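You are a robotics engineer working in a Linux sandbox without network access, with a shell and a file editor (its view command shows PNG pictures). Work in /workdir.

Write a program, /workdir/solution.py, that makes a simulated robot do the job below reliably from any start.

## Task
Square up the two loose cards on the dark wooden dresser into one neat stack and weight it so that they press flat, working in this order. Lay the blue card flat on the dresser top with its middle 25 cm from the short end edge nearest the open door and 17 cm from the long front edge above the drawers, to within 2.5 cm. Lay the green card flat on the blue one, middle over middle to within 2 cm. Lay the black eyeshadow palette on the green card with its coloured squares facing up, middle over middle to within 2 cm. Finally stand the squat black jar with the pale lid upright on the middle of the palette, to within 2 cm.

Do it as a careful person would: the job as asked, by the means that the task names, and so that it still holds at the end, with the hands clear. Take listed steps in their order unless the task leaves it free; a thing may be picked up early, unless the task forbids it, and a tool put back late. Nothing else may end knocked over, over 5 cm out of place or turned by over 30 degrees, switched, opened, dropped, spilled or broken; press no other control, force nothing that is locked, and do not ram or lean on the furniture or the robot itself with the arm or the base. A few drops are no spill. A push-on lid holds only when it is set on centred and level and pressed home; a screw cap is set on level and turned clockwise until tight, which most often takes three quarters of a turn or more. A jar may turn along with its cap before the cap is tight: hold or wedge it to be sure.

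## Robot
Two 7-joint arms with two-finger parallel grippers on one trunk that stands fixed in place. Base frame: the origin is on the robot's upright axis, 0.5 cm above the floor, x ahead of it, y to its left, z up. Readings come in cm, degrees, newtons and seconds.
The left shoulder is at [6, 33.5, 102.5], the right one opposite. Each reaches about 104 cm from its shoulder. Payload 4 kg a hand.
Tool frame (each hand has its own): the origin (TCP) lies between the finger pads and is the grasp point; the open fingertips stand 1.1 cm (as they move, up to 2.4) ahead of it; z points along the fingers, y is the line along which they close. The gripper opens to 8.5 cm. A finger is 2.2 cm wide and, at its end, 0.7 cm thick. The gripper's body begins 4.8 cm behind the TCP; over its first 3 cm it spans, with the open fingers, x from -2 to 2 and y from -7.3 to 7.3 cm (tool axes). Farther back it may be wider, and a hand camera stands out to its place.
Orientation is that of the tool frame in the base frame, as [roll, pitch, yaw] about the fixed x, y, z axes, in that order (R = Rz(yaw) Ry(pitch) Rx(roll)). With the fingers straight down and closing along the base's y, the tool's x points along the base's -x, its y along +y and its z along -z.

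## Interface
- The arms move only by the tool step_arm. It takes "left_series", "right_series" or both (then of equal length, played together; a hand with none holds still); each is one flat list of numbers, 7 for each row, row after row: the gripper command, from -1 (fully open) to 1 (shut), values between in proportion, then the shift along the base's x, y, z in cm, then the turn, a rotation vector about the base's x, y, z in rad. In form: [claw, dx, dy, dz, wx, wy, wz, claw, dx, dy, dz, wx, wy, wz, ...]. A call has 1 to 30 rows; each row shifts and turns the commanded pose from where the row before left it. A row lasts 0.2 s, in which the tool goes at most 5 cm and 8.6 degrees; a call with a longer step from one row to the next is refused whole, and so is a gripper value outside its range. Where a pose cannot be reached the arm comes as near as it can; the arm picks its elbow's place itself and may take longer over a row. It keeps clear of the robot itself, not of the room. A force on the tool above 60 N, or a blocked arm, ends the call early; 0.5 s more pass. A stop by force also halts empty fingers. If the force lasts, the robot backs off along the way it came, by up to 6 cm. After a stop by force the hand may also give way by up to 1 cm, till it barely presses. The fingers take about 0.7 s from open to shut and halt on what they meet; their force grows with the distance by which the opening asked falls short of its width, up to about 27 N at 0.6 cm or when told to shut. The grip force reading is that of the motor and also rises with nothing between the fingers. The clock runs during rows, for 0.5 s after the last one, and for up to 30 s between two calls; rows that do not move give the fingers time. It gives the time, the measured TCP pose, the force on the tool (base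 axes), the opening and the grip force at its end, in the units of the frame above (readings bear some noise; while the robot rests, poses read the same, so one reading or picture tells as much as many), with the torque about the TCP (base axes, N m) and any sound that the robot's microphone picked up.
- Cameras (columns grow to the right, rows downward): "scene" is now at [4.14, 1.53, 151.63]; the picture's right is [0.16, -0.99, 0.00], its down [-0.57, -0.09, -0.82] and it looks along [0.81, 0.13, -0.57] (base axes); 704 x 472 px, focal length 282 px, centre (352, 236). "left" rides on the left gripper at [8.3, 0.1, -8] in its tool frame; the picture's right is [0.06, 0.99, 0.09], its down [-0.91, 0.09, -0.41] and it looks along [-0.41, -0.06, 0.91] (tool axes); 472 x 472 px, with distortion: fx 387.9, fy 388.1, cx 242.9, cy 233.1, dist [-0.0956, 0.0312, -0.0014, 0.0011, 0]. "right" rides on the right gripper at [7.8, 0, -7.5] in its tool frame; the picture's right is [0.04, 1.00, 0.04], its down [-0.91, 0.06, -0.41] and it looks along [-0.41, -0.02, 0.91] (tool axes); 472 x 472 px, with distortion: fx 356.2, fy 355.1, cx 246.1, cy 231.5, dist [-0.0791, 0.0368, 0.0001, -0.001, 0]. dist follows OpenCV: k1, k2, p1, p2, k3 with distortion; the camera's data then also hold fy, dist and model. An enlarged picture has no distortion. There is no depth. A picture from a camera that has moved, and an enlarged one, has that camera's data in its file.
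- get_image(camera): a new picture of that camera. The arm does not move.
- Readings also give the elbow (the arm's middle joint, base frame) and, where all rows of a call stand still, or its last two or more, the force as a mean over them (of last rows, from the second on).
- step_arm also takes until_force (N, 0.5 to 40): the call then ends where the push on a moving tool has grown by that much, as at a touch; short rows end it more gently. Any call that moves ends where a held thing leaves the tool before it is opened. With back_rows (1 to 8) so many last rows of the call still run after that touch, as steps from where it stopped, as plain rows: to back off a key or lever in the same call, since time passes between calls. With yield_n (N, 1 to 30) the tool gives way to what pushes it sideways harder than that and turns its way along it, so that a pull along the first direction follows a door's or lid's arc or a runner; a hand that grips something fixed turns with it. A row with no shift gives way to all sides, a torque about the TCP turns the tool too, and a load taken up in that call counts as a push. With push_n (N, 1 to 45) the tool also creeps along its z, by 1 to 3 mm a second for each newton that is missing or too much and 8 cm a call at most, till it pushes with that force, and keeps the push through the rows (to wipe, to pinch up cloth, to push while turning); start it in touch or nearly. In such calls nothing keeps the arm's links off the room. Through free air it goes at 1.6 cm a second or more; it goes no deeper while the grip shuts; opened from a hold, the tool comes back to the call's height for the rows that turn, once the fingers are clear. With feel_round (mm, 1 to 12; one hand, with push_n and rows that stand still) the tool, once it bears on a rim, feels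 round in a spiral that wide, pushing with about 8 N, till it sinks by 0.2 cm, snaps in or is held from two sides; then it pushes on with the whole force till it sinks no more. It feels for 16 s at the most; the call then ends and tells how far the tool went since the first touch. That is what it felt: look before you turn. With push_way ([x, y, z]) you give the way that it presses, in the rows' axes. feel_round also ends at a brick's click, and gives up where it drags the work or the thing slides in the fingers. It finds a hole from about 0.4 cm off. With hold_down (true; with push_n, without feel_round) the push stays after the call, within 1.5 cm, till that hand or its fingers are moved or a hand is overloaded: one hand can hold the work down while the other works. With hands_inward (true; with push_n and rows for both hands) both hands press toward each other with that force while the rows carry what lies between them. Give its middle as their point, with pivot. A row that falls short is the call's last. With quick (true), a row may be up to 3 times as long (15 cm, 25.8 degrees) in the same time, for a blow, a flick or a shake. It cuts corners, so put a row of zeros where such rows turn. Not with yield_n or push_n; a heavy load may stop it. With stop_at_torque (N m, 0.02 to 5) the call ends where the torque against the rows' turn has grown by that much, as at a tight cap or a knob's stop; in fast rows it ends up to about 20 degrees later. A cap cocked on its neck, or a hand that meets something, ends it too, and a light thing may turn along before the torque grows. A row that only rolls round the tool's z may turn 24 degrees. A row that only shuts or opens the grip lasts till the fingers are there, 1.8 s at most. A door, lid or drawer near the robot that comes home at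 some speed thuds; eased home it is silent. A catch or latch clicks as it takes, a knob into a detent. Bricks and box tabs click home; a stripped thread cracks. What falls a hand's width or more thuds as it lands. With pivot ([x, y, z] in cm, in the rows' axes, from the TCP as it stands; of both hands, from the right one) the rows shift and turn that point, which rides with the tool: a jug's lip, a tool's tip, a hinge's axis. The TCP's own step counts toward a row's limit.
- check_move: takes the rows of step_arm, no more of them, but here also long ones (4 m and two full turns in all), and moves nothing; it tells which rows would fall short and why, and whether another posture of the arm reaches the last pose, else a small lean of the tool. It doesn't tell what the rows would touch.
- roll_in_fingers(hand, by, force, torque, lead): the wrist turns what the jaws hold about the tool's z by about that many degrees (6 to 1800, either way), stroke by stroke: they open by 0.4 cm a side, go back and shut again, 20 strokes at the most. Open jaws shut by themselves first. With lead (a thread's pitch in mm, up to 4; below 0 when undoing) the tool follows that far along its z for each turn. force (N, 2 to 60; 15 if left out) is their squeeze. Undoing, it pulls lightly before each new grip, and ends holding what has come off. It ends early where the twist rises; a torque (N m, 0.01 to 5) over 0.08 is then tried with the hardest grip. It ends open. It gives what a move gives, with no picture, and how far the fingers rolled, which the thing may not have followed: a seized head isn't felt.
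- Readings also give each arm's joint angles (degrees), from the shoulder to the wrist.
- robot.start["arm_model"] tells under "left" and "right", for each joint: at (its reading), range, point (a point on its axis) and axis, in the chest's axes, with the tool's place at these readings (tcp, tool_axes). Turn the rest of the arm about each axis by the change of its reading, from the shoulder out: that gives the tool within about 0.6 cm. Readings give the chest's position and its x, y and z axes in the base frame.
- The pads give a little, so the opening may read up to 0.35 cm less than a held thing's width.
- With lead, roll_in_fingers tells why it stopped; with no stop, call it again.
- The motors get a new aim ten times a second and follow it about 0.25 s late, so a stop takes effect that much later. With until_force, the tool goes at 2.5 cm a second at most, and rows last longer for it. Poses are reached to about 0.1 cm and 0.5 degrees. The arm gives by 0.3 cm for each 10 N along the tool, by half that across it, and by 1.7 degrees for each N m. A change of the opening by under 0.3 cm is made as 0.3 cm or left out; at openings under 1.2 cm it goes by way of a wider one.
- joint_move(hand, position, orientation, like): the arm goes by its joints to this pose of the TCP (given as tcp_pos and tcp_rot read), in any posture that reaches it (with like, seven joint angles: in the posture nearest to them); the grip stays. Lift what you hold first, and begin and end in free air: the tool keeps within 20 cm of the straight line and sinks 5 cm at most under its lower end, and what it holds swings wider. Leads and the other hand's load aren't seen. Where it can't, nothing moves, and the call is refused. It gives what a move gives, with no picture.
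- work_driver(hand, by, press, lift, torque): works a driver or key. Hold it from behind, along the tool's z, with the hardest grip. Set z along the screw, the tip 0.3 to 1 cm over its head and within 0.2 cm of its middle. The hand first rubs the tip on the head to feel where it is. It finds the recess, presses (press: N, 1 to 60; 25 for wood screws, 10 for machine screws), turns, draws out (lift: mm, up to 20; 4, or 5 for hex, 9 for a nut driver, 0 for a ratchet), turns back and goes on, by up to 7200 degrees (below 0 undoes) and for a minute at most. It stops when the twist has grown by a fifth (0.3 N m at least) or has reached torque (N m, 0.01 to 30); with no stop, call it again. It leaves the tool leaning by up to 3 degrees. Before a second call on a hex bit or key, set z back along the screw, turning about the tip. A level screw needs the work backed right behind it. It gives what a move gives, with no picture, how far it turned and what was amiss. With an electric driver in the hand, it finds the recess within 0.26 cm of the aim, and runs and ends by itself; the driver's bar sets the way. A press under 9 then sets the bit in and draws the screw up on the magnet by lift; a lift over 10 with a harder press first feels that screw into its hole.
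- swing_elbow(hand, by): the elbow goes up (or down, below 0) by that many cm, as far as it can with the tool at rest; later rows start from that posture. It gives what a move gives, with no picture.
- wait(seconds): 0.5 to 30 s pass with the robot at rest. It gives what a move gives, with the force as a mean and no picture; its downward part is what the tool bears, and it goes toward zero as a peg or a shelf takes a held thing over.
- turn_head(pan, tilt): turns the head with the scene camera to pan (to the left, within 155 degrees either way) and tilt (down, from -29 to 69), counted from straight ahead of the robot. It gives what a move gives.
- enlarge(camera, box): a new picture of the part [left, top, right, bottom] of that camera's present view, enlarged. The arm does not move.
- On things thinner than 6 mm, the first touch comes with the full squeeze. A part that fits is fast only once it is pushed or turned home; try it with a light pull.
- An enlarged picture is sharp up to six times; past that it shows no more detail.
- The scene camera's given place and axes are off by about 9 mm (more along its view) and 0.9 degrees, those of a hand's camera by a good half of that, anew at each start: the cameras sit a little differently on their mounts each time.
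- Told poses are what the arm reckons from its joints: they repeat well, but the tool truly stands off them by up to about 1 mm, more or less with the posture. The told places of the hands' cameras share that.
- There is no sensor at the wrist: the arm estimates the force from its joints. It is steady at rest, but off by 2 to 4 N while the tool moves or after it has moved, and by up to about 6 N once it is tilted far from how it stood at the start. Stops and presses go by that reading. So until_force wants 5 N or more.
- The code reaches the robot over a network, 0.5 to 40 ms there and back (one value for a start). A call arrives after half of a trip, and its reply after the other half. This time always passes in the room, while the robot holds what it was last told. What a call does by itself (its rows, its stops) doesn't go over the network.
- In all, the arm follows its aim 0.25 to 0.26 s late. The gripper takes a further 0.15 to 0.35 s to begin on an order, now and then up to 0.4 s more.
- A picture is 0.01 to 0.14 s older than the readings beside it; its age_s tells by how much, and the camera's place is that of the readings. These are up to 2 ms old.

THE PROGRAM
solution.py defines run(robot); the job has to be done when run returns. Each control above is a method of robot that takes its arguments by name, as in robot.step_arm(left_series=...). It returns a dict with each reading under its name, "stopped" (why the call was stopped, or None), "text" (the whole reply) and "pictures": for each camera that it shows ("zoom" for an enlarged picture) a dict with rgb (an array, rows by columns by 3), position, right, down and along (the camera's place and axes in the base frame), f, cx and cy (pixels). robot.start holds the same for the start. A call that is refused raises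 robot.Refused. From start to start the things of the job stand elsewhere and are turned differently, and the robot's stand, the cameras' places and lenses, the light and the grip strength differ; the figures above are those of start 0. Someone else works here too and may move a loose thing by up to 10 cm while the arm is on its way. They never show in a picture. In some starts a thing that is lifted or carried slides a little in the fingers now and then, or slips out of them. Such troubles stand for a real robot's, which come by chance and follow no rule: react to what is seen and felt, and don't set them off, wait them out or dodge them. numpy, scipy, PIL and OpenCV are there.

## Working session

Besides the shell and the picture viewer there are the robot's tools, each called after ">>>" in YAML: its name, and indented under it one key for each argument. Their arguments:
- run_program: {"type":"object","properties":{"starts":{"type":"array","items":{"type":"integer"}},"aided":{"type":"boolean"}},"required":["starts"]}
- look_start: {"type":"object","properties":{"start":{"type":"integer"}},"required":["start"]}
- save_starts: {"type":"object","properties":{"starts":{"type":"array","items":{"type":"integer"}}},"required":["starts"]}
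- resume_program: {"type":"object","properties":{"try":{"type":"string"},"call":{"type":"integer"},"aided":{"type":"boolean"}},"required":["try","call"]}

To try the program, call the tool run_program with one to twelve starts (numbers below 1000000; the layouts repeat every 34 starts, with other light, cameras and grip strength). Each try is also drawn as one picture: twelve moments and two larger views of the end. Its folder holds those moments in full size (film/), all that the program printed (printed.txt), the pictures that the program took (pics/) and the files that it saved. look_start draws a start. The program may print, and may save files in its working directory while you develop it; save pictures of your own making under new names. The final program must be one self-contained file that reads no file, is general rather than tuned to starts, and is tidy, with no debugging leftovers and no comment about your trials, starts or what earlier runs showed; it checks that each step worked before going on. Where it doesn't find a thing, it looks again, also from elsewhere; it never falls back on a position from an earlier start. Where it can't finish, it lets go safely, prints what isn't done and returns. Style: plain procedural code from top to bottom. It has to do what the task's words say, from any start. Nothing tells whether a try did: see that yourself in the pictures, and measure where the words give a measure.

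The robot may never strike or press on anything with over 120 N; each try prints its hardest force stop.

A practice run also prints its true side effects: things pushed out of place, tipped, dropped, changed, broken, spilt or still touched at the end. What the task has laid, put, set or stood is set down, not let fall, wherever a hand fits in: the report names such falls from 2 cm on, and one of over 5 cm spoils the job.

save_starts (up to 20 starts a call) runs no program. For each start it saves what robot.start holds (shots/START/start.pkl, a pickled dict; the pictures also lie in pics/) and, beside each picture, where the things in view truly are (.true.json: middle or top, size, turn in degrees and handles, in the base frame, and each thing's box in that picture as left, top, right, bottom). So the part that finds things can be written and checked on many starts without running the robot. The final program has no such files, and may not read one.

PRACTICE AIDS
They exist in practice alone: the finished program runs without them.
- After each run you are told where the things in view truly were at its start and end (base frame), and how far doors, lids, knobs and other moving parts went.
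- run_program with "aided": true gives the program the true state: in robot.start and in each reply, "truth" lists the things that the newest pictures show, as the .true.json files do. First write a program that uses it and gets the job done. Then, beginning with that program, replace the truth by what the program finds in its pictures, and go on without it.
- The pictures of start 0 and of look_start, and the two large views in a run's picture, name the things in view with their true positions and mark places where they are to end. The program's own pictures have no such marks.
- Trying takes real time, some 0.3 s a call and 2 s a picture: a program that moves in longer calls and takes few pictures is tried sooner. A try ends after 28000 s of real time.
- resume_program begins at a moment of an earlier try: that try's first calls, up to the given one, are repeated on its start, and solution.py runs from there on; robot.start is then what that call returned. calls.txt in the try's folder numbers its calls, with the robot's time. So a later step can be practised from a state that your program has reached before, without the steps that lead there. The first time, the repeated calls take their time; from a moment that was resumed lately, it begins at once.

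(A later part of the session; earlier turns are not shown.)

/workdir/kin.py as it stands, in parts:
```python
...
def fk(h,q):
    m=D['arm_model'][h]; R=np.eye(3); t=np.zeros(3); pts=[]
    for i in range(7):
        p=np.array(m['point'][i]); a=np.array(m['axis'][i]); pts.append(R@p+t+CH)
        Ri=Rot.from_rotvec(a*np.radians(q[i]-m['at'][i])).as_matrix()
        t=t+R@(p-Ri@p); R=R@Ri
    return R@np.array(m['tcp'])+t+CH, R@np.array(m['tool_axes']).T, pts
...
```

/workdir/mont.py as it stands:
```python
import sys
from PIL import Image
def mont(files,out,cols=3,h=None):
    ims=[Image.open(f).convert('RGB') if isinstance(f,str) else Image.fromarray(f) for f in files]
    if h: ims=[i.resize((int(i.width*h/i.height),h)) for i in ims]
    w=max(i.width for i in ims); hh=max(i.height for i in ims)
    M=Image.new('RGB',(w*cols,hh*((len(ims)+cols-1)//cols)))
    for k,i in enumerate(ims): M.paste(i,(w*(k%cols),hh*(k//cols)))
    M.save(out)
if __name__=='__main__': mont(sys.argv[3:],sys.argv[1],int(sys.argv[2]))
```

```bash
cd /workdir; cat > xlib.py <<'E'
import numpy as np, time
from scipy.spatial.transform import Rotation as Rot
S={}
def tool(az,tilt,roll=0): return Rot.from_euler('ZYZ',[az,180-tilt,180+roll],degrees=True).as_matrix()
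def unit(a): return np.array([np.cos(np.radians(a)),np.sin(np.radians(a)),0])
UP=np.array([0,0,1.])
def pose(h='right'):
    r=S['r']; return np.array(r[h+'_tcp_pos']), Rot.from_euler('xyz',r[h+'_tcp_rot'],degrees=True).as_matrix()
def log(r,tag=''):
    S['r']=r
    print(tag,r['t'],r['stopped'],r['right_tcp_pos'],'F',r['right_wrist_force'],'w',r['right_width'],r['right_grasp_force'],'q',np.round(r['right_joint angles']).astype(int),'e',np.round(r['right_elbow']),[ (k,v) for k,v in r.items() if not k.startswith(('left','right_','right joints','chest','head')) and k not in('t','stopped','text','truth','pictures')])
    return r
def go(robot,p,R,w,step=3,tag='',**kw):
    p0,R0=pose(); rv=Rot.from_matrix(R@R0.T).as_rotvec(); d=np.array(p)-p0
    n=min(30,int(max(np.linalg.norm(d)/step,np.degrees(np.linalg.norm(rv))/min(8,step*4)))+1)
    return log(robot.step_arm(right_series=[float(x) for x in [1-w/4.25,*(d/n),*(rv/n)]]*n,**kw),tag)
def grip(robot,w): return log(robot.step_arm(right_series=[1-w/4.25,0,0,0,0,0,0]),'grip')
def jm(robot,h,p,R,like): return log(robot.joint_move(hand=h,position=[float(x) for x in p],orientation=Rot.from_matrix(R).as_euler('xyz',degrees=True).tolist(),like=like),'jm')
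def tip(w): return 2.42-5.715+np.sqrt(5.715**2-(w/2-.55)**2)
def snap(robot,box=[262,180,442,300]):
    z=robot.enlarge(camera='scene',box=box)
    T=[t for t in z['truth'] if t['name'] in('expired card','eyeshadow palette','body butter jar')]
    print('   TRUTH',[(t['name'][:3],t['centre'],t['yaw'],t['tilt']) for t in T]); return T
E
cat xlib.py > solution.py; cat >> solution.py <<'E'
def run(robot):
    S['r']=robot.start; Z=78.1
    robot.turn_head(pan=0,tilt=45)
    jm(robot,'left',[42,26,112],tool(20,0,180),[0,10,-20,90,0,80,140])
    jm(robot,'right',[52,-28,104],tool(10,15),[-27,18,-42,101,16,51,-11])
    C=np.array([54,-2.2,Z]); U=unit(-43.3); V=unit(46.7); G=C+25*U+17*V
    b=np.array([68.8,5.9,Z]); w=2.5
    R=tool(20,20)
    go(robot,b+UP*12-R[:,2]*tip(w),R,w)
    robot.get_image(camera='right')
    go(robot,b+UP*1.2-R[:,2]*tip(w),R,w)
    go(robot,b-UP*.5-R[:,2]*tip(w),R,w,step=.15,until_force=6,tag='touch')
    log(robot.wait(seconds=.5)); snap(robot)
    print('expected z',Z+.08+tip(w)*np.cos(np.radians(20))+1.1*np.sin(np.radians(20)))
    z=pose()[0][2]
    for c,a in [(C+12*U+17.5*V,45),(C+18*U+17.5*V,60)]:
        R=tool(a,20); p=c-R[:,2]*tip(w); p[2]=z
        go(robot,p,R,w,step=.7,tag='drag',push_n=6,push_way=[0,0,-1]); print('want',c,-130+a-20); snap(robot)
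    go(robot,pose()[0]+UP*10,R,w); snap(robot)
    g=np.array([73.9,10.8,Z]); R=tool(35,25)
    go(robot,g+UP*10-R[:,2]*tip(w),R,w)
    go(robot,g+UP*1.2-R[:,2]*tip(w),R,w)
    go(robot,g-UP*.5-R[:,2]*tip(w),R,w,step=.15,until_force=6,tag='touch')
    log(robot.wait(seconds=.5)); snap(robot)
    z=pose()[0][2]
    for c,a in [(C+5*U+15*V,60),(C+1.5*U+14*V,63)]:
        R=tool(a,25); p=c-R[:,2]*tip(w); p[2]=z
        go(robot,p,R,w,step=.7,tag='drag'); print('want',c,-138+a-35); snap(robot)
    go(robot,pose()[0]+UP*10,R,w); snap(robot)
    robot.get_image(camera='right')
    R=tool(-20,90,-90); p=c-R[:,2]*10
    go(robot,p+UP*12,tool(0,60,-45),3)
    go(robot,p+UP*6,R,3)
    go(robot,p,R,3); snap(robot,[150,150,450,350])
E
```

```text
(no output)
```

>>> run_program:
  starts: [1]
  aided: true

```text
start 1: the program ran to its end; ended at 44 s after 31 calls; force stops 0; side effects: none; picture: runs/006_start1/film.png
truly, at the start (base frame, cm): expired card middle [68.8, 5.9, 78.1], turned -130.0 degrees; expired card middle [73.9, 10.8, 78.1], turned -138.0 degrees; eyeshadow palette middle [81.1, -20.4, 78.7], turned -129.0 degrees; body butter jar middle [67.9, -5.9, 81.5], turned -118.0 degrees; lid middle [67.9, -5.9, 84.5], turned -118.0 degrees; lipstick middle [78.6, 16.4, 82.7], turned -103.0 degrees; lipstick pouch middle [78.3, 15.7, 81.0], turned -103.0 degrees; body lotion tube middle [86.8, 7.2, 87.3], turned -106.0 degrees; shower cap middle [85.5, 22.8, 82.7], turned -133.0 degrees; hair tint bowl middle [85.8, 22.9, 80.9], turned -133.0 degrees
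truly, at the end (base frame, cm): expired card middle [78.9, -1.9, 78.1], turned -91.0 degrees; expired card middle [72.9, 10.0, 78.1], turned -134.0 degrees; eyeshadow palette middle [81.1, -20.4, 78.7], turned -129.0 degrees; body butter jar middle [67.9, -5.9, 81.5], turned -118.0 degrees; lid middle [67.9, -5.9, 84.5], turned -118.0 degrees; lipstick pouch middle [78.3, 15.7, 81.0], turned -103.0 degrees; lipstick middle [78.6, 16.4, 82.7], turned -103.0 degrees; body lotion tube middle [86.8, 7.2, 87.3], turned -106.0 degrees; hair tint bowl middle [85.8, 22.9, 80.9], turned -133.0 degrees; shower cap middle [85.5, 22.8, 82.7], turned -133.0 degrees; dresser top left drawer middle [86.6, -15.4, 62.2], slid to 0.0 (shut 0.0, open 30.6)
truly, parts that move: dresser top left drawer slides from 0 (shut) to 306 (open) mm: 0 at the start, 0 to 0 on the way, 0 at the end; dresser middle left drawer slides from 0 (shut) to 306 (open) mm: 0 at the start, 0 to 0 on the way, 0 at the end
d', [67.9, -5.9, 81.5], -118.0, 0)]
 27.3 None [73.11, 10.21, 90.26] F [-0.8, 0.2, -0.9] w 2.47 0.1 q [ 22  62 -34  42  34  57 -11] e [ 40. -20. 122.] []
 28.6 None [73.07, 10.19, 81.42] F [-0.4, -0.7, -0.2] w 2.47 0.0 q [ 22  67 -30  48  36  47 -14] e [ 42. -19. 119.] []
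touch 31.3 stopped in row 11 (right hand): the force on the tool changed by as much as was asked; the commanded pose now lies on the row's line, as far along as the tool got [73.14, 10.26, 80.78] F [0.6, 0.9, 0.9] w 2.47 0.1 q [ 22  67 -30  49  36  45 -14] e [ 42. -19. 119.] [('stopped in row 11 (right hand)', "the force on the tool changed by as much as was asked; the commanded pose now lies on the row's line, as far along as the tool got")]
 32.3 None [73.16, 10.11, 80.8] F [-0.2, 0.8, 1.4] w 2.47 0.0 q [ 22  67 -30  48  36  46 -14] e [ 42. -19. 119.] []
   TRUTH [('exp', [78.9, -1.9, 78.1], -91.0, 90), ('exp', [73.9, 10.8, 78.1], -138.0, 90), ('eye', [81.1, -20.4, 78.7], -129.0, 0), ('bod', [67.9, -5.9, 81.5], -118.0, 0)]
drag 35.2 None [67.32, 4.53, 80.74] F [-0.7, -0.1, 0.0] w 2.47 0.0 q [  7  63 -42  68  37  39  12] e [ 43. -29. 122.] []
want [67.92613908  5.2874996  78.1       ] -113
   TRUTH [('exp', [78.9, -1.9, 78.1], -91.0, 90), ('exp', [72.9, 10.0, 78.1], -134.0, 90), ('eye', [81.1, -20.4, 78.7], -129.0, 0), ('bod', [67.9, -5.9, 81.5], -118.0, 0)]
drag 36.8 None [64.22, 6.14, 80.82] F [-0.9, -0.2, -1.0] w 2.47 0.0 q [  8  62 -43  71  37  38  12] e [ 43. -29. 123.] []
want [64.69311608  6.96009108 78.1       ] -110
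   TRUTH [('exp', [78.9, -1.9, 78.1], -91.0, 90), ('exp', [72.9, 10.0, 78.1], -134.0, 90), ('eye', [81.1, -20.4, 78.7], -129.0, 0), ('bod', [67.9, -5.9, 81.5], -118.0, 0)]
 38.1 None [64.2, 6.07, 90.79] F [-0.4, -0.2, -0.2] w 2.47 0.1 q [  6  55 -48  67  34  50  14] e [ 40. -30. 127.] []
   TRUTH [('exp', [78.9, -1.9, 78.1], -91.0, 90), ('exp', [72.9, 10.0, 78.1], -134.0, 90), ('eye', [81.1, -20.4, 78.7], -129.0, 0), ('bod', [67.9, -5.9, 81.5], -118.0, 0)]
 40.7 None [55.38, 10.46, 90.15] F [-0.7, 0.5, 0.2] w 3.0 0.0 q [ 93  57  52  99  55  15 -75] e [  5.   3. 125.] []
 42.7 None [55.27, 10.37, 84.13] F [-0.2, 1.2, 2.4] w 3.0 0.1 q [ 90  86  43  71  53  62 -49] e [  6.   9. 105.] []
 43.8 None [55.33, 10.39, 78.02] F [-1.6, 1.9, 1.7] w 3.0 0.1 q [ 89  92  41  65  51  64 -51] e [  8.   9. 100.] []
   TRUTH [('exp', [78.9, -1.9, 78.1], -91.0, 90), ('exp', [72.9, 10.0, 78.1], -134.0, 90), ('eye', [81.1, -20.4, 78.7], -129.0, 0), ('bod', [67.9, -5.9, 81.5], -118.0, 0)]
```

```bash
cd /workdir; head -17 runs/006_start1/printed.txt | cut -c1-420; P=runs/006_start1/pics; ls $P/*.png | tr '\n' ' '; python3 mont.py v/a.png 2 $(ls $P/*right.png | tail -2) $(ls $P/*zoom.png | sed -n '2p;$p')
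```

```text
jm 2.9 None [46.08, -28.79, 105.71] F [-0.5, 0.3, -0.1] w 8.52 0.1 q [-42  34 -82  88  34  87 140] e [ 22. -49. 138.] []
jm 10.9 None [51.96, -28.0, 103.96] F [0.3, -0.4, 0.9] w 8.52 0.1 q [-24  15 -37  96  11  57  -5] e [ 15. -38. 143.] []
 14.2 None [68.06, 5.6, 92.29] F [-1.5, -1.4, -0.2] w 2.47 0.0 q [ 24  53 -27  53  32  61 -29] e [ 37. -20. 128.] []
 15.6 None [68.07, 5.7, 81.67] F [0.1, 0.0, -0.1] w 2.47 0.0 q [ 24  59 -23  61  34  46 -34] e [ 39. -19. 124.] []
touch 18.1 stopped in row 10 (right hand): the force on the tool changed by as much as was asked; the commanded pose now lies on the row's line, as far along as the tool got [68.11, 5.62, 80.78] F [-1.9, -0.9, 0.9] w 2.47 0.4 q [ 24  60 -23  62  34  45 -34] e [ 39. -19. 124.] [('stopped in row 10 (right hand)', "the force on the tool changed by as much as was asked; the commanded pose now lies on the row's line, as f
 19.2 None [68.08, 5.58, 80.79] F [-1.3, -0.6, -1.0] w 2.47 0.1 q [ 24  59 -23  62  34  45 -34] e [ 39. -19. 124.] []
   TRUTH [('exp', [68.7, 5.9, 78.1], -130.0, 90), ('exp', [73.9, 10.8, 78.1], -138.0, 90), ('eye', [81.1, -20.4, 78.7], -129.0, 0), ('bod', [67.9, -5.9, 81.5], -118.0, 0)]
expected z 80.78984177902656
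drag 21.9 None [74.31, 1.75, 80.74] F [-2.8, 0.7, 8.6] w 2.47 0.6 q [ 12  67 -37  49  34  52   5] e [ 44. -26. 119.] []
want [74.73509427  2.30620302 78.1       ] -105
   TRUTH [('exp', [74.7, 2.3, 78.1], -107.0, 90), ('exp', [73.9, 10.8, 78.1], -138.0, 90), ('eye', [81.1, -20.4, 78.7], -129.0, 0), ('bod', [67.9, -5.9, 81.5], -118.0, 0)]
drag 24.2 None [78.71, -2.49, 80.74] F [-2.4, 0.0, 6.8] w 2.47 0.3 q [  9  76 -44  29  31  66  34] e [ 46. -27. 113.] []
want [79.10173081 -1.80870709 78.1       ] -90
   TRUTH [('exp', [78.9, -1.9, 78.1], -91.0, 90), ('exp', [73.9, 10.8, 78.1], -138.0, 90), ('eye', [81.1, -20.4, 78.7], -129.0, 0), ('bod', [67.9, -5.9, 81.5], -118.0, 0)]
 25.6 None [78.46, -2.47, 90.06] F [-1.3, 1.2, -1.3] w 2.47 0.1 q [ 13  72 -43  16  29  80  37] e [ 45. -25. 116.] []
   TRUTH [('exp', [78.9, -1.9, 78.1], -91.0, 90), ('exp', [73.9, 10.8, 78.1], -138.0, 90), ('eye', [81.1, -20.4, 78.7], -129.0, 0), ('bod', [67.9, -5.9, 81.5], -118.0, 0)]
 27.3 None [73.11, 10.21, 90.26] F [-0.8, 0.2, -0.9] w 2.47 0.1 q [ 22  62 -34  42  34  57 -11] e [ 40. -20. 122.] []
runs/006_start1/pics/000_left.png runs/006_start1/pics/000_right.png runs/006_start1/pics/000_scene.png runs/006_start1/pics/006_right.png runs/006_start1/pics/011_zoom.png runs/006_start1/pics/013_zoom.png runs/006_start1/pics/016_zoom.png runs/006_start1/pics/018_zoom.png runs/006_start1/pics/024_zoom.png runs/006_start1/pics/026_zoom.png runs/006_start1/pics/029_zoom.png runs/006_start1/pics/031_zoom.png runs/006_start1/pics/032_right.png runs/006_start1/pics/037_zoom.png 
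```

View /workdir/v/a.png

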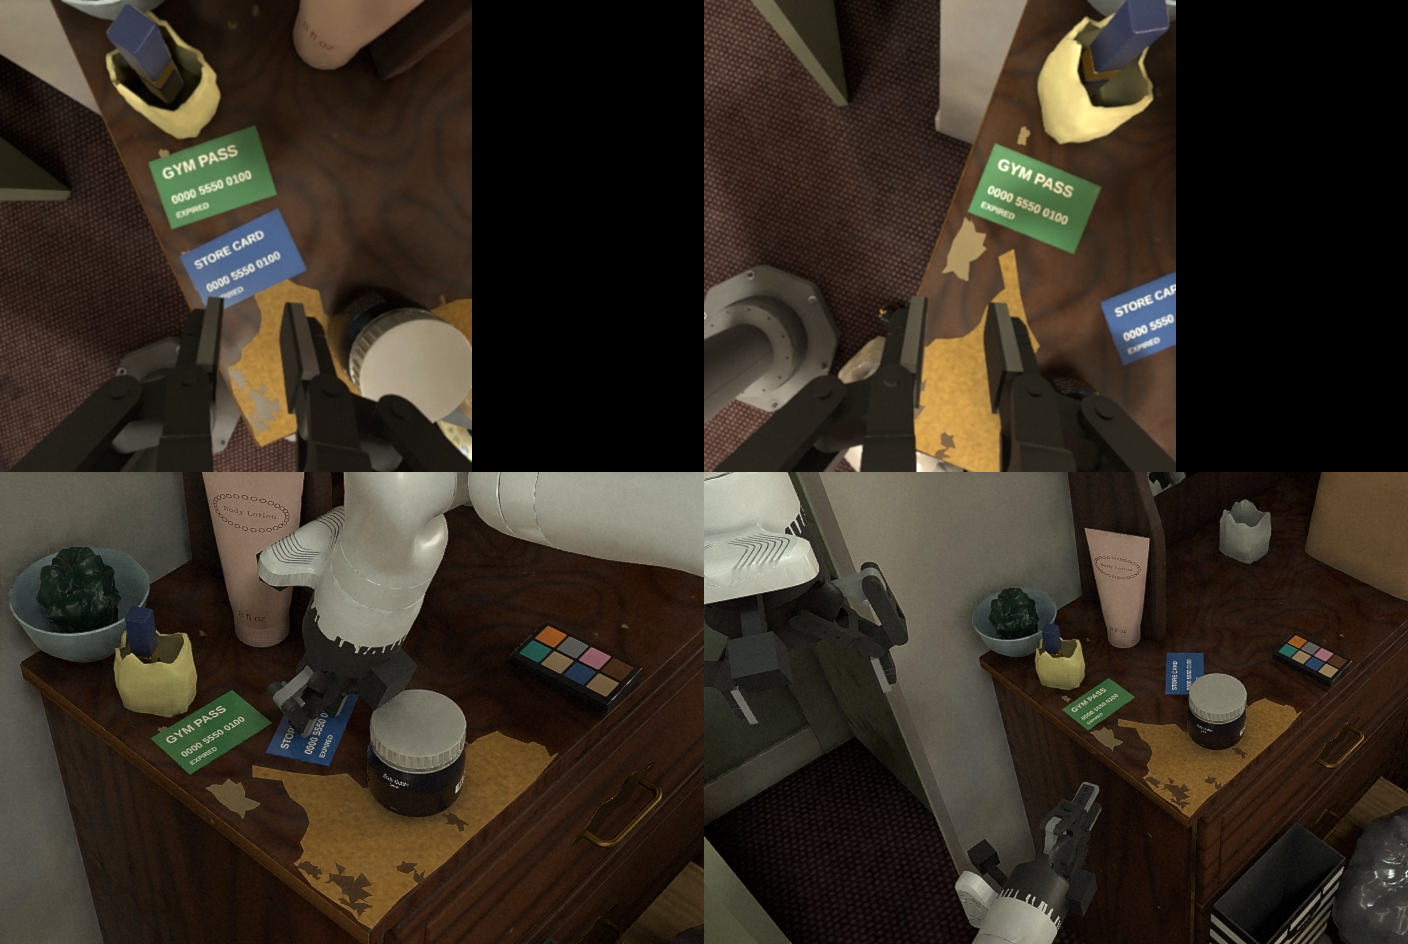

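```bash
cd /workdir; cat >> xlib.py <<'E'
SH=np.array([6,-33.3,102.5])
def posture(p,R,sw=-30):
    W=p-30.95*R[:,2]-SH; d=np.linalg.norm(W); a=W/d
    n=np.cross(UP,a); n/=np.linalg.norm(n); n=Rot.from_rotvec(-a*np.radians(sw)).apply(n)
    q4=np.arccos(np.clip((d*d-42.08**2-31.43**2)/(2*42.08*31.43),-1,1))
    u=Rot.from_rotvec(-n*np.arcsin(31.43*np.sin(q4)/d)).apply(a)
    R3=Rot.from_matrix(np.column_stack([np.cross(n,u),n,u]))
    w=((R3*Rot.from_euler('y',q4)).inv()*Rot.from_matrix(R)*Rot.from_euler('z',np.pi)).as_euler('ZYZ')
    return np.degrees(np.r_[R3.as_euler('ZYZ'),q4,w])*[1,1,-1,1,-1,1,-1]
def drag(robot,b,Z,path,w=2.5):
    R=tool(*path[0][1:])
    go(robot,b+UP*8-R[:,2]*tip(w),R,w)
    go(robot,b+UP*1.0-R[:,2]*tip(w),R,w)
    go(robot,b-UP*.5-R[:,2]*tip(w),R,w,step=.15,until_force=6,tag='touch')
    log(robot.step_arm(right_series=[1-w/4.25,0,0,0,0,0,0]*3,push_n=6,push_way=[0,0,-1]),'press')
    for c,a,t in path[1:]:
        R=tool(a,t); p=c-R[:,2]*tip(w)+UP*(.08+1.1*np.sin(np.radians(t)))
        go(robot,p,R,w,step=.7,tag='drag',push_n=6,push_way=[0,0,-1]); print('want',c)
    go(robot,pose()[0]+UP*8-R[:,2]*2,R,w); return snap(robot)
E
python3 -c "
from xlib import *
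import kin
for p,a in [([62,8,78],(-20,90,-90)),([82,-9,84],(30,37,-90)),([84,-7,80],(30,30,0))]:
    q=posture(np.array(p),tool(*a)); P,Q,pts=kin.fk('right',q); print(q.round(),P.round(1),np.abs(Q-tool(*a)).max().round(3),pts[3].round())
"
cat xlib.py > solution.py; cat >> solution.py <<'E'
def run(robot):
    S['r']=robot.start; Z=78.1
    robot.turn_head(pan=0,tilt=45)
    jm(robot,'left',[42,26,112],tool(20,0,180),[0,10,-20,90,0,80,140])
    jm(robot,'right',[52,-28,104],tool(10,15),[-27,18,-42,101,16,51,-11])
    C=np.array([54,-2.2,Z]); U=unit(-43.3); V=unit(46.7); G=C+25*U+17*V
    go(robot,[66,4,98],tool(0,20),2.5)
    T=drag(robot,np.array([68.8,5.9,Z]),Z,[(0,-10,15),(C+12*U+18*V,20,17),(C+18*U+18*V,45,22),(G,60,32)])
    go(robot,[70,6,93],tool(35,25),2.5)
    T=drag(robot,np.array([73.9,10.8,Z])+unit(-48)*1.2,Z,[(0,20,25),(C+6*U+17*V,45,22),(C+1.3*U+16*V+unit(-20)*1.2,48,20)])
    b=np.array(T[0]['centre']); g=np.array(T[1]['centre']); az=T[1]['yaw']+90; g[2]=Z+.04; baz=T[0]['yaw']+90
    a=unit(az); R=tool(az,90,-90); p=g-a*(2.3+2.4)
    q=p-a*6+UP*10; jm(robot,'right',q,R,posture(q,R).tolist())
    go(robot,p-a*5,R,3); go(robot,p,R,3,step=1); snap(robot)
    grip(robot,1.3); grip(robot,0); snap(robot)
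    L=6.6+2.4
    F=g+a*4.3
    for t,h in [(90,.7),(70,1),(50,1),(37,1)]:
        R=tool(az,t,-90); go(robot,F+UP*h-R[:,2]*L,R,0,step=1.5)
    snap(robot)
    R=tool(0,37,-90); go(robot,C+16*U+19*V+UP*3-R[:,2]*L,R,0,step=1.5); snap(robot)
    a=unit(baz); F=b+a*4.3; F[2]=Z+.08
    R=tool(baz,37,-90); go(robot,F+UP*3-R[:,2]*L,R,0,step=1.5)
    go(robot,F+UP*.4-R[:,2]*L,R,0,step=.7); snap(robot)
    w=3; lower=R[:,1]*np.sign(-R[2,1]); rows=[]; cur=pose()[0]
    for phi,ww in [(53,.6),(52,1.3),(50,2),(47,2.6),(44,3),(40,3),(35,3),(30,3),(25,3),(20,3),(16,3)]:
        E=F+8.6*(UP*np.sin(np.radians(phi))-a*np.cos(np.radians(phi)))
        p=E+R[:,2]*(2-tip(ww))-lower*ww/2; rows+=[1-ww/4.25,*(p-cur),0,0,0]; cur=p
    log(robot.step_arm(right_series=[float(x) for x in rows]),'arc'); snap(robot)
    go(robot,cur-a*3,R,3,step=.4); snap(robot)
    go(robot,cur-a*3+UP*10,R,3); 
    P=np.array([81.1,-20.4,Z]); R=tool(51,32); w=8
    h=tip(6)*np.cos(np.radians(32))+1.1*np.sin(np.radians(32))+.25
    go(robot,P+UP*12-R[:,2]*3,R,w); robot.get_image(camera='right')
    off=UP*h-unit(51)*.8
    go(robot,P+off,R,w,step=1.5); grip(robot,0); snap(robot)
    go(robot,P+off+UP*2,R,0,step=1)
    R=tool(baz,32); off=UP*h-a*.8; b[2]=Z
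    go(robot,b+off+UP*2,R,0,step=1.5); snap(robot)
    go(robot,b+off+UP*.6,R,0,step=1)
    go(robot,b+off-UP*.4,R,0,step=.15,until_force=6); grip(robot,7.5); snap(robot)
    go(robot,pose()[0]+UP*14-a*3,R,8.5); 
    J=np.array([67.9,-5.9,Z]); R=tool(24,32)
    go(robot,J+UP*14-R[:,2]*4,R,8.5); robot.get_image(camera='right')
    go(robot,J+UP*4.3-R[:,2]*7,R,8.5); robot.get_image(camera='right')
    go(robot,J+UP*4.3,R,8.5,step=1); grip(robot,0); snap(robot); robot.get_image(camera='right')
    go(robot,J+UP*7.3,R,0,step=1);go(robot,b+UP*7.3,R,0,step=1.5);snap(robot); go(robot,b+UP*6.3,R,0,step=1)
    go(robot,b+UP*5.2,R,0,step=.15,until_force=6); grip(robot,8.5)
    go(robot,pose()[0]-R[:,2]*12,R,8.5); snap(robot);robot.get_image(camera='right')
E
```

```text
[ 50.  90. -27.  62. 121. 103. -53.] [62.   8.3 78.6] 0.0 [ 34.  -1. 103.]
[ -1.  61. -35.  66.  40.  26.  81.] [81.6 -8.8 84.6] 0.0 [ 43. -34. 123.]
[  5.  69. -32.  48.  32.  40.  -0.] [83.7 -6.8 80.6] 0.0 [ 45. -30. 118.]
```

>>> run_program:
  starts: [1]
  aided: true

```text
start 1: the program ran to its end; ended at 104 s after 74 calls; force stops 0; side effects: none; picture: runs/007_start1/film.png
truly, at the start (base frame, cm): expired card middle [68.8, 5.9, 78.1], turned -130.0 degrees; expired card middle [73.9, 10.8, 78.1], turned -138.0 degrees; eyeshadow palette middle [81.1, -20.4, 78.7], turned -129.0 degrees; body butter jar middle [67.9, -5.9, 81.5], turned -118.0 degrees; lid middle [67.9, -5.9, 84.5], turned -118.0 degrees; lipstick middle [78.6, 16.4, 82.7], turned -103.0 degrees; lipstick pouch middle [78.3, 15.7, 81.0], turned -103.0 degrees; body lotion tube middle [86.8, 7.2, 87.3], turned -106.0 degrees; shower cap middle [85.5, 22.8, 82.7], turned -133.0 degrees; hair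 tint bowl middle [85.8, 22.9, 80.9], turned -133.0 degrees
truly, at the end (base frame, cm): expired card middle [83.7, -6.9, 78.1], turned -61.0 degrees; expired card middle [84.6, -6.5, 78.2], turned -61.0 degrees; eyeshadow palette middle [83.8, -6.8, 78.9], turned -151.0 degrees; body butter jar middle [83.7, -6.9, 83.0], turned -118.0 degrees; lid middle [83.7, -6.9, 86.0], turned -118.0 degrees; body lotion tube middle [86.8, 7.2, 87.3], turned -106.0 degrees; lipstick middle [78.7, 16.4, 82.7], turned -103.0 degrees; lipstick pouch middle [78.3, 15.7, 81.0], turned -103.0 degrees; dresser top left drawer middle [86.6, -15.4, 62.2], slid to 0.0 (shut 0.0, open 30.6); cloth basket middle [110.1, -12.5, 81.7], turned -133.0 degrees; shower cap middle [85.5, 22.8, 82.7], turned -133.0 degrees; hair tint bowl middle [85.8, 22.9, 80.9], turned -133.0 degrees; paper bag middle [107.0, -34.9, 95.7], turned -133.0 degrees
truly, parts that move: dresser top left drawer slides from 0 (shut) to 306 (open) mm: 0 at the start, 0 to 0 on the way, 0 at the end; dresser middle left drawer slides from 0 (shut) to 306 (open) mm: 0 at the start, 0 to 0 on the way, 0 at the end
ose now lies on the row's line, as far along as the tool got")]
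grip 84.1 None [83.11, -7.17, 80.67] F [-0.3, -0.8, -0.1] w 7.56 0.1 q [ -1  72 -49  54  58  41 -15] e [ 46. -34. 116.] []
   TRUTH [('exp', [83.7, -6.9, 78.1], -61.0, 90), ('exp', [84.5, -6.5, 78.2], -61.0, 90), ('eye', [83.8, -6.9, 78.9], -151.0, 0), ('bod', [67.9, -5.9, 81.5], -118.0, 0)]
 85.6 None [80.47, -8.68, 94.66] F [-0.5, -1.4, -2.0] w 8.52 0.2 q [ -4  60 -56  54  52  53 -12] e [ 42. -36. 124.] []
 87.3 None [65.9, -6.7, 95.52] F [-1.2, -1.0, 0.1] w 8.52 0.1 q [ -5  41 -49  88  56  39 -42] e [ 33. -36. 134.] []
 89.2 None [64.62, -7.45, 88.4] F [-0.8, -0.5, 0.1] w 8.52 0.1 q [ -2  44 -40  97  66  28 -54] e [ 35. -35. 133.] []
 91.5 None [67.89, -5.9, 82.36] F [-0.6, -1.5, -0.5] w 8.52 0.1 q [  4  51 -34  91  71  24 -58] e [ 39. -32. 129.] []
grip 94.0 None [67.9, -5.94, 82.43] F [0.0, -1.5, 1.3] w 7.49 92.7 q [  4  51 -34  91  71  24 -57] e [ 39. -32. 129.] []
   TRUTH [('exp', [83.7, -6.9, 78.1], -61.0, 90), ('exp', [84.5, -6.5, 78.2], -61.0, 90), ('eye', [83.8, -6.9, 78.9], -151.0, 0), ('bod', [67.8, -6.0, 81.5], -118.0, 0)]
 95.2 None [67.84, -5.97, 85.32] F [-0.4, -0.2, -2.1] w 7.49 93.4 q [  1  49 -38  91  69  27 -54] e [ 38. -33. 130.] []
 98.1 None [83.67, -6.77, 85.36] F [-2.2, -0.6, -3.0] w 7.49 92.2 q [  1  68 -49  51  57  46 -19] e [ 45. -33. 118.] []
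   TRUTH [('exp', [83.7, -6.9, 78.1], -61.0, 90), ('exp', [84.5, -6.5, 78.2], -61.0, 90), ('eye', [83.8, -6.9, 78.9], -151.0, 0), ('bod', [83.6, -6.8, 84.4], -118.0, 0)]
 98.8 None [83.73, -6.75, 84.42] F [-1.4, 0.9, -2.7] w 7.49 92.7 q [  1  69 -49  51  57  45 -20] e [ 45. -33. 118.] []
 101.1 stopped in row 8 (right hand): the force on the tool changed by as much as was asked; the commanded pose now lies on the row's line, as far along as the tool got [83.79, -6.85, 83.92] F [-1.8, 0.3, -0.7] w 7.49 92.6 q [  2  69 -48  51  57  45 -20] e [ 45. -33. 118.] [('stopped in row 8 (right hand)', "the force on the tool changed by as much as was asked; the commanded pose now lies on the row's line, as far along as the tool got")]
grip 102.2 None [83.8, -6.84, 83.94] F [-1.7, 0.3, 0.5] w 8.52 0.0 q [  2  69 -48  51  57  45 -20] e [ 45. -33. 118.] []
 103.7 None [77.88, -9.48, 94.0] F [0.5, -0.4, -1.0] w 8.52 0.0 q [ -5  56 -52  64  53  48 -23] e [ 40. -37. 127.] []
   TRUTH [('exp', [83.7, -6.9, 78.1], -61.0, 90), ('exp', [84.6, -6.5, 78.2], -61.0, 90), ('eye', [83.8, -6.8, 78.9], -151.0, 0), ('bod', [83.7, -6.9, 83.0], -118.0, 0)]
```

```bash
cd /workdir; sed -n '14,50p' runs/007_start1/printed.txt | sed 's/stopped in row.*tool got \[/STOP [/; s/, (.eye.*//' | cut -c1-150; P=runs/007_start1/pics; python3 - <<'E'
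import glob
from mont import mont
z=sorted(glob.glob('runs/007_start1/pics/*zoom.png')); r=sorted(glob.glob('runs/007_start1/pics/*right.png'))
mont([z[i] for i in (3,5,6,7,8,9,12,14)]+r[-3:],'v/a.png',4,300)
E
```

```text
 28.9 None [82.66, -9.0, 89.96] F [1.6, 0.4, -1.0] w 2.47 0.0 q [ -2  71 -52  31  27  64  44] e [ 46. -35. 117.] []
   TRUTH [('exp', [83.7, -6.8, 78.1], -61.0, 90), ('exp', [74.0, 10.9, 78.1], -134.0, 90)
 31.0 None [69.99, 5.98, 92.87] F [1.2, 0.1, -1.1] w 2.47 0.0 q [ 17  53 -33  57  32  52 -13] e [ 38. -24. 128.] []
 32.2 None [73.8, 9.51, 88.35] F [-0.5, -0.2, 0.2] w 2.47 0.1 q [ 27  63 -24  41  33  57 -27] e [ 39. -17. 122.] []
 33.3 None [73.82, 9.62, 81.21] F [-0.9, -0.5, -0.8] w 2.47 0.1 q [ 27  67 -23  46  36  49 -31] e [ 41. -16. 119.] []
touch 35.4 STOP [73.77, 9.55, 80.78] F [-0.8, -0.1, 1.0] w 2.47 0.1 q [ 27  67 -23  47  36  48 -32] e [ 41. -16. 119.] [('stopped in row 8 (right hand
press 36.5 None [73.82, 9.59, 80.76] F [-1.8, -1.0, 4.5] w 2.47 0.2 q [ 27  67 -23  47  36  47 -32] e [ 41. -16. 119.] []
drag 39.0 None [69.51, 5.53, 80.73] F [1.1, 1.4, 5.1] w 2.47 0.3 q [ 14  63 -35  61  36  44  -4] e [ 42. -24. 122.] []
want [70.02554855  6.05722676 78.1       ]
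drag 40.8 None [66.57, 7.42, 80.73] F [0.2, -1.1, 5.9] w 2.47 0.0 q [ 17  62 -35  62  36  46  -4] e [ 42. -23. 122.] []
want [67.04682938  8.14237609 78.1       ]
 42.1 None [65.87, 6.88, 90.03] F [-1.4, -0.3, -0.1] w 2.47 0.0 q [ 16  55 -38  58  32  56   0] e [ 39. -24. 127.] []
   TRUTH [('exp', [83.7, -6.8, 78.1], -61.0, 90), ('exp', [66.0, 8.5, 78.1], -106.0, 90)
jm 46.9 None [55.66, 11.44, 88.18] F [0.2, 0.0, 1.6] w 2.47 0.0 q [ 56  76 -27  75 114 105 -54] e [ 30.   0. 113.] []
 48.2 None [56.66, 11.15, 78.02] F [-1.0, 1.4, 2.7] w 3.0 0.0 q [ 58  88 -20  66 113 101 -59] e [ 28.   2. 104.] []
 49.9 None [61.45, 9.85, 78.19] F [-2.5, 2.6, 2.3] w 3.0 0.1 q [ 54  88 -19  64 116  96 -57] e [ 31.   1. 104.] []
   TRUTH [('exp', [83.7, -6.8, 78.1], -61.0, 90), ('exp', [66.0, 8.5, 78.1], -106.0, 90)
grip 51.1 None [61.36, 9.87, 78.1] F [-4.0, 3.7, 1.3] w 1.27 0.8 q [ 54  88 -19  64 116  96 -57] e [ 31.   1. 104.] []
grip 52.4 None [61.36, 9.85, 78.16] F [-3.9, 2.8, 1.9] w 0.07 87.8 q [ 54  88 -19  64 115  97 -57] e [ 31.   1. 104.] []
   TRUTH [('exp', [83.7, -6.8, 78.1], -61.0, 90), ('exp', [66.1, 8.5, 78.1], -106.0, 90)
 53.3 None [61.67, 9.73, 78.89] F [-0.6, 2.8, 1.1] w 0.07 87.3 q [ 54  87 -19  65 115  96 -57] e [ 31.   1. 105.] []
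 54.6 None [61.88, 9.62, 82.21] F [0.1, 0.4, 1.6] w 0.07 87.7 q [ 46  73 -30  74 108  86 -48] e [ 34.  -4. 115.] []
 55.9 None [63.63, 9.29, 84.99] F [0.7, -0.5, 1.0] w 0.07 87.3 q [ 36  65 -40  70  94  75 -28] e [ 37. -11. 121.] []
 57.0 None [64.87, 8.83, 86.35] F [-1.8, 0.3, 2.0] w 0.07 87.4 q [ 30  64 -48  62  83  74 -11] e [ 39. -15. 121.] []
   TRUTH [('exp', [83.7, -6.8, 78.1], -61.0, 90), ('exp', [67.7, 8.0, 82.4], -106.0, 37)
 59.2 None [73.27, 0.6, 88.23] F [-0.4, -1.3, 0.1] w 0.07 87.7 q [ 12  61 -52  70  86  58   8] e [ 42. -26. 123.] []
   TRUTH [('exp', [83.7, -6.8, 78.1], -61.0, 90), ('exp', [76.2, 0.7, 84.4], -90.0, 37)
 61.5 None [82.75, -7.39, 88.35] F [-0.6, 0.1, -0.8] w 0.07 87.4 q [ -8  70 -67  60  75  46  66] e [ 45. -39. 117.] []
 62.8 None [82.66, -7.25, 85.77] F [-1.0, -2.0, 0.0] w 0.07 88.3 q [ -7  72 -64  61  77  44  64] e [ 45. -39. 116.] []
   TRUTH [('exp', [83.7, -6.8, 78.1], -61.0, 90), ('exp', [85.3, -5.9, 81.9], -61.0, 37)
arc 66.0 None [81.14, -8.25, 81.73] F [-1.4, 0.1, 0.8] w 3.0 0.1 q [ -9  73 -62  67  82  39  58] e [ 45. -40. 115.] []
   TRUTH [('exp', [83.7, -6.8, 78.1], -61.0, 90), ('exp', [84.6, -6.4, 79.0], -61.0, 79)
 68.1 None [78.51, -9.75, 81.74] F [-0.3, 0.7, -0.8] w 3.0 0.0 q [-12  70 -60  75  84  36  52] e [ 44. -42. 117.] []
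   TRUTH [('exp', [83.7, -6.8, 78.1], -61.0, 90), ('exp', [84.5, -6.5, 78.2], -61.0, 90)
 69.4 None [78.42, -9.66, 91.73] F [-0.6, -1.3, -1.7] w 3.0 0.0 q [-14  64 -68  71  75  46  61] e [ 42. -43. 122.] []
 72.0 None [80.12, -21.7, 92.65] F [0.5, 0.3, -1.0] w 8.04 0.0 q [-22  69 -72  51  47  62  29] e [ 42. -49. 118.] []
 74.3 None [80.58, -20.86, 80.46] F [-0.9, -1.6, 1.2] w 8.04 0.0 q [-22  77 -67  57  52  49  28] e [ 44. -49. 113.] []
```

View /workdir/v/a.png

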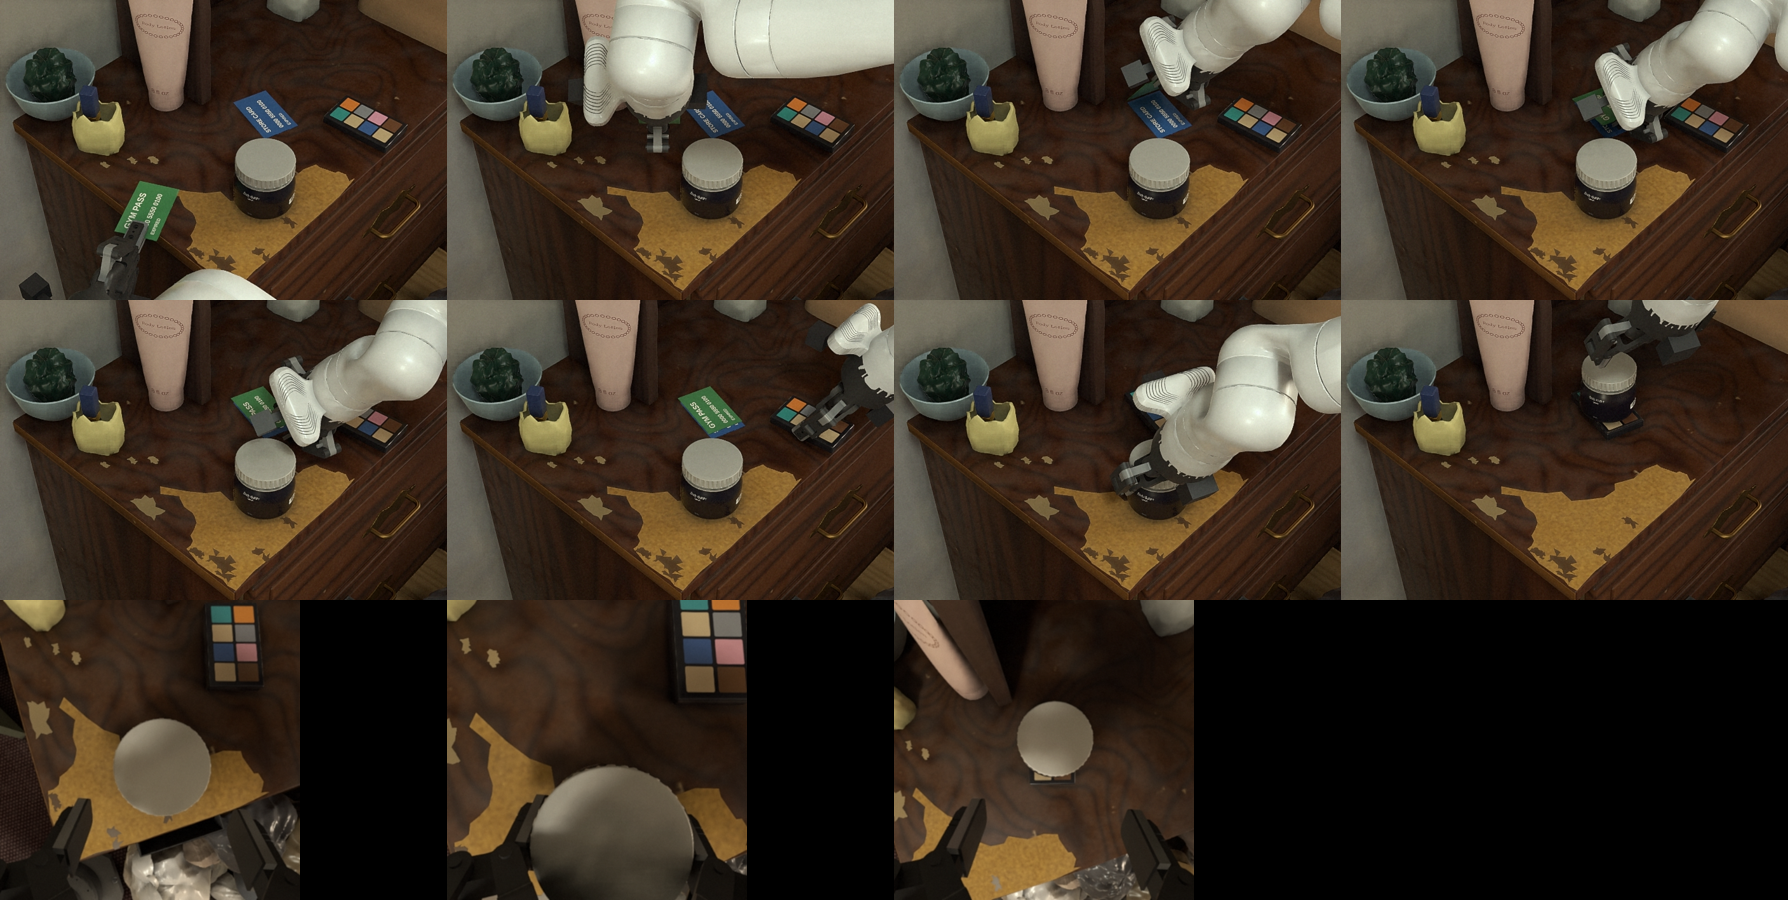

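```bash
cd /workdir; cp solution.py x_sequence.py; cat xlib.py > solution.py; cat >> solution.py <<'E'
import pickle
def view(P,daz,roll,dist,t0=22):
    az=np.degrees(np.arctan2(*(P-SH)[[1,0]]))+daz
    for t in range(t0,60,2):
        R=tool(az,t,roll); p=P-R@(np.array([8,0,-7.8])+dist*np.array([-.41,0,.91]))
        if np.linalg.norm(p-30.95*R[:,2]-SH)<70: break
    return p,R
def run(robot):
    S['r']=robot.start; rec=[]
    def keep(tag,r):
        rec.append((tag,{k:v for k,v in r.items() if k!='text'})); return r
    robot.turn_head(pan=0,tilt=45)
    jm(robot,'left',[38,27,112],tool(20,0,180),[0,10,-20,90,0,80,140])
    jm(robot,'right',[48,-36,104],tool(0,15),posture(np.array([48,-36,104]),tool(0,15)).tolist())
    keep('scene',robot.get_image(camera='scene'))
    T=keep('zoom2',robot.enlarge(camera='scene',box=[202,135,502,336]))['truth']
    f=lambda n:[np.array(t['centre']) for t in T if t['name']==n]
    b,g=f('expired card'); m=(b+g)/2; P=f('eyeshadow palette')[0]; J=f('lid')[0]
    c=rec[0][1]['pictures']['scene']; d=(m+P)/2-c['position']; x=352+c['f']*(d@c['right'])/(d@c['along']); y=236+c['f']*(d@c['down'])/(d@c['along']); h=c['f']*.33
    keep('zoom3',robot.enlarge(camera='scene',box=[int(x-h),int(y-h*.67),int(x+h),int(y+h*.67)]))
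    for daz,roll,dist,t0 in [(0,0,32,22),(0,-60,28,22),(-30,0,25,35),(0,60,28,22),(30,0,25,35)]:
        go(robot,*view(m,daz,roll,dist,t0),8.5); keep('cal',robot.get_image(camera='right'))
    go(robot,*view(J,0,0,27),8.5); keep('jar',robot.get_image(camera='right'))
    go(robot,*view(P,0,0,26),8.5); keep('pal',robot.get_image(camera='right'))
    pickle.dump(rec,open('rec.pkl','wb'))
E
```

```text
(no output)
```

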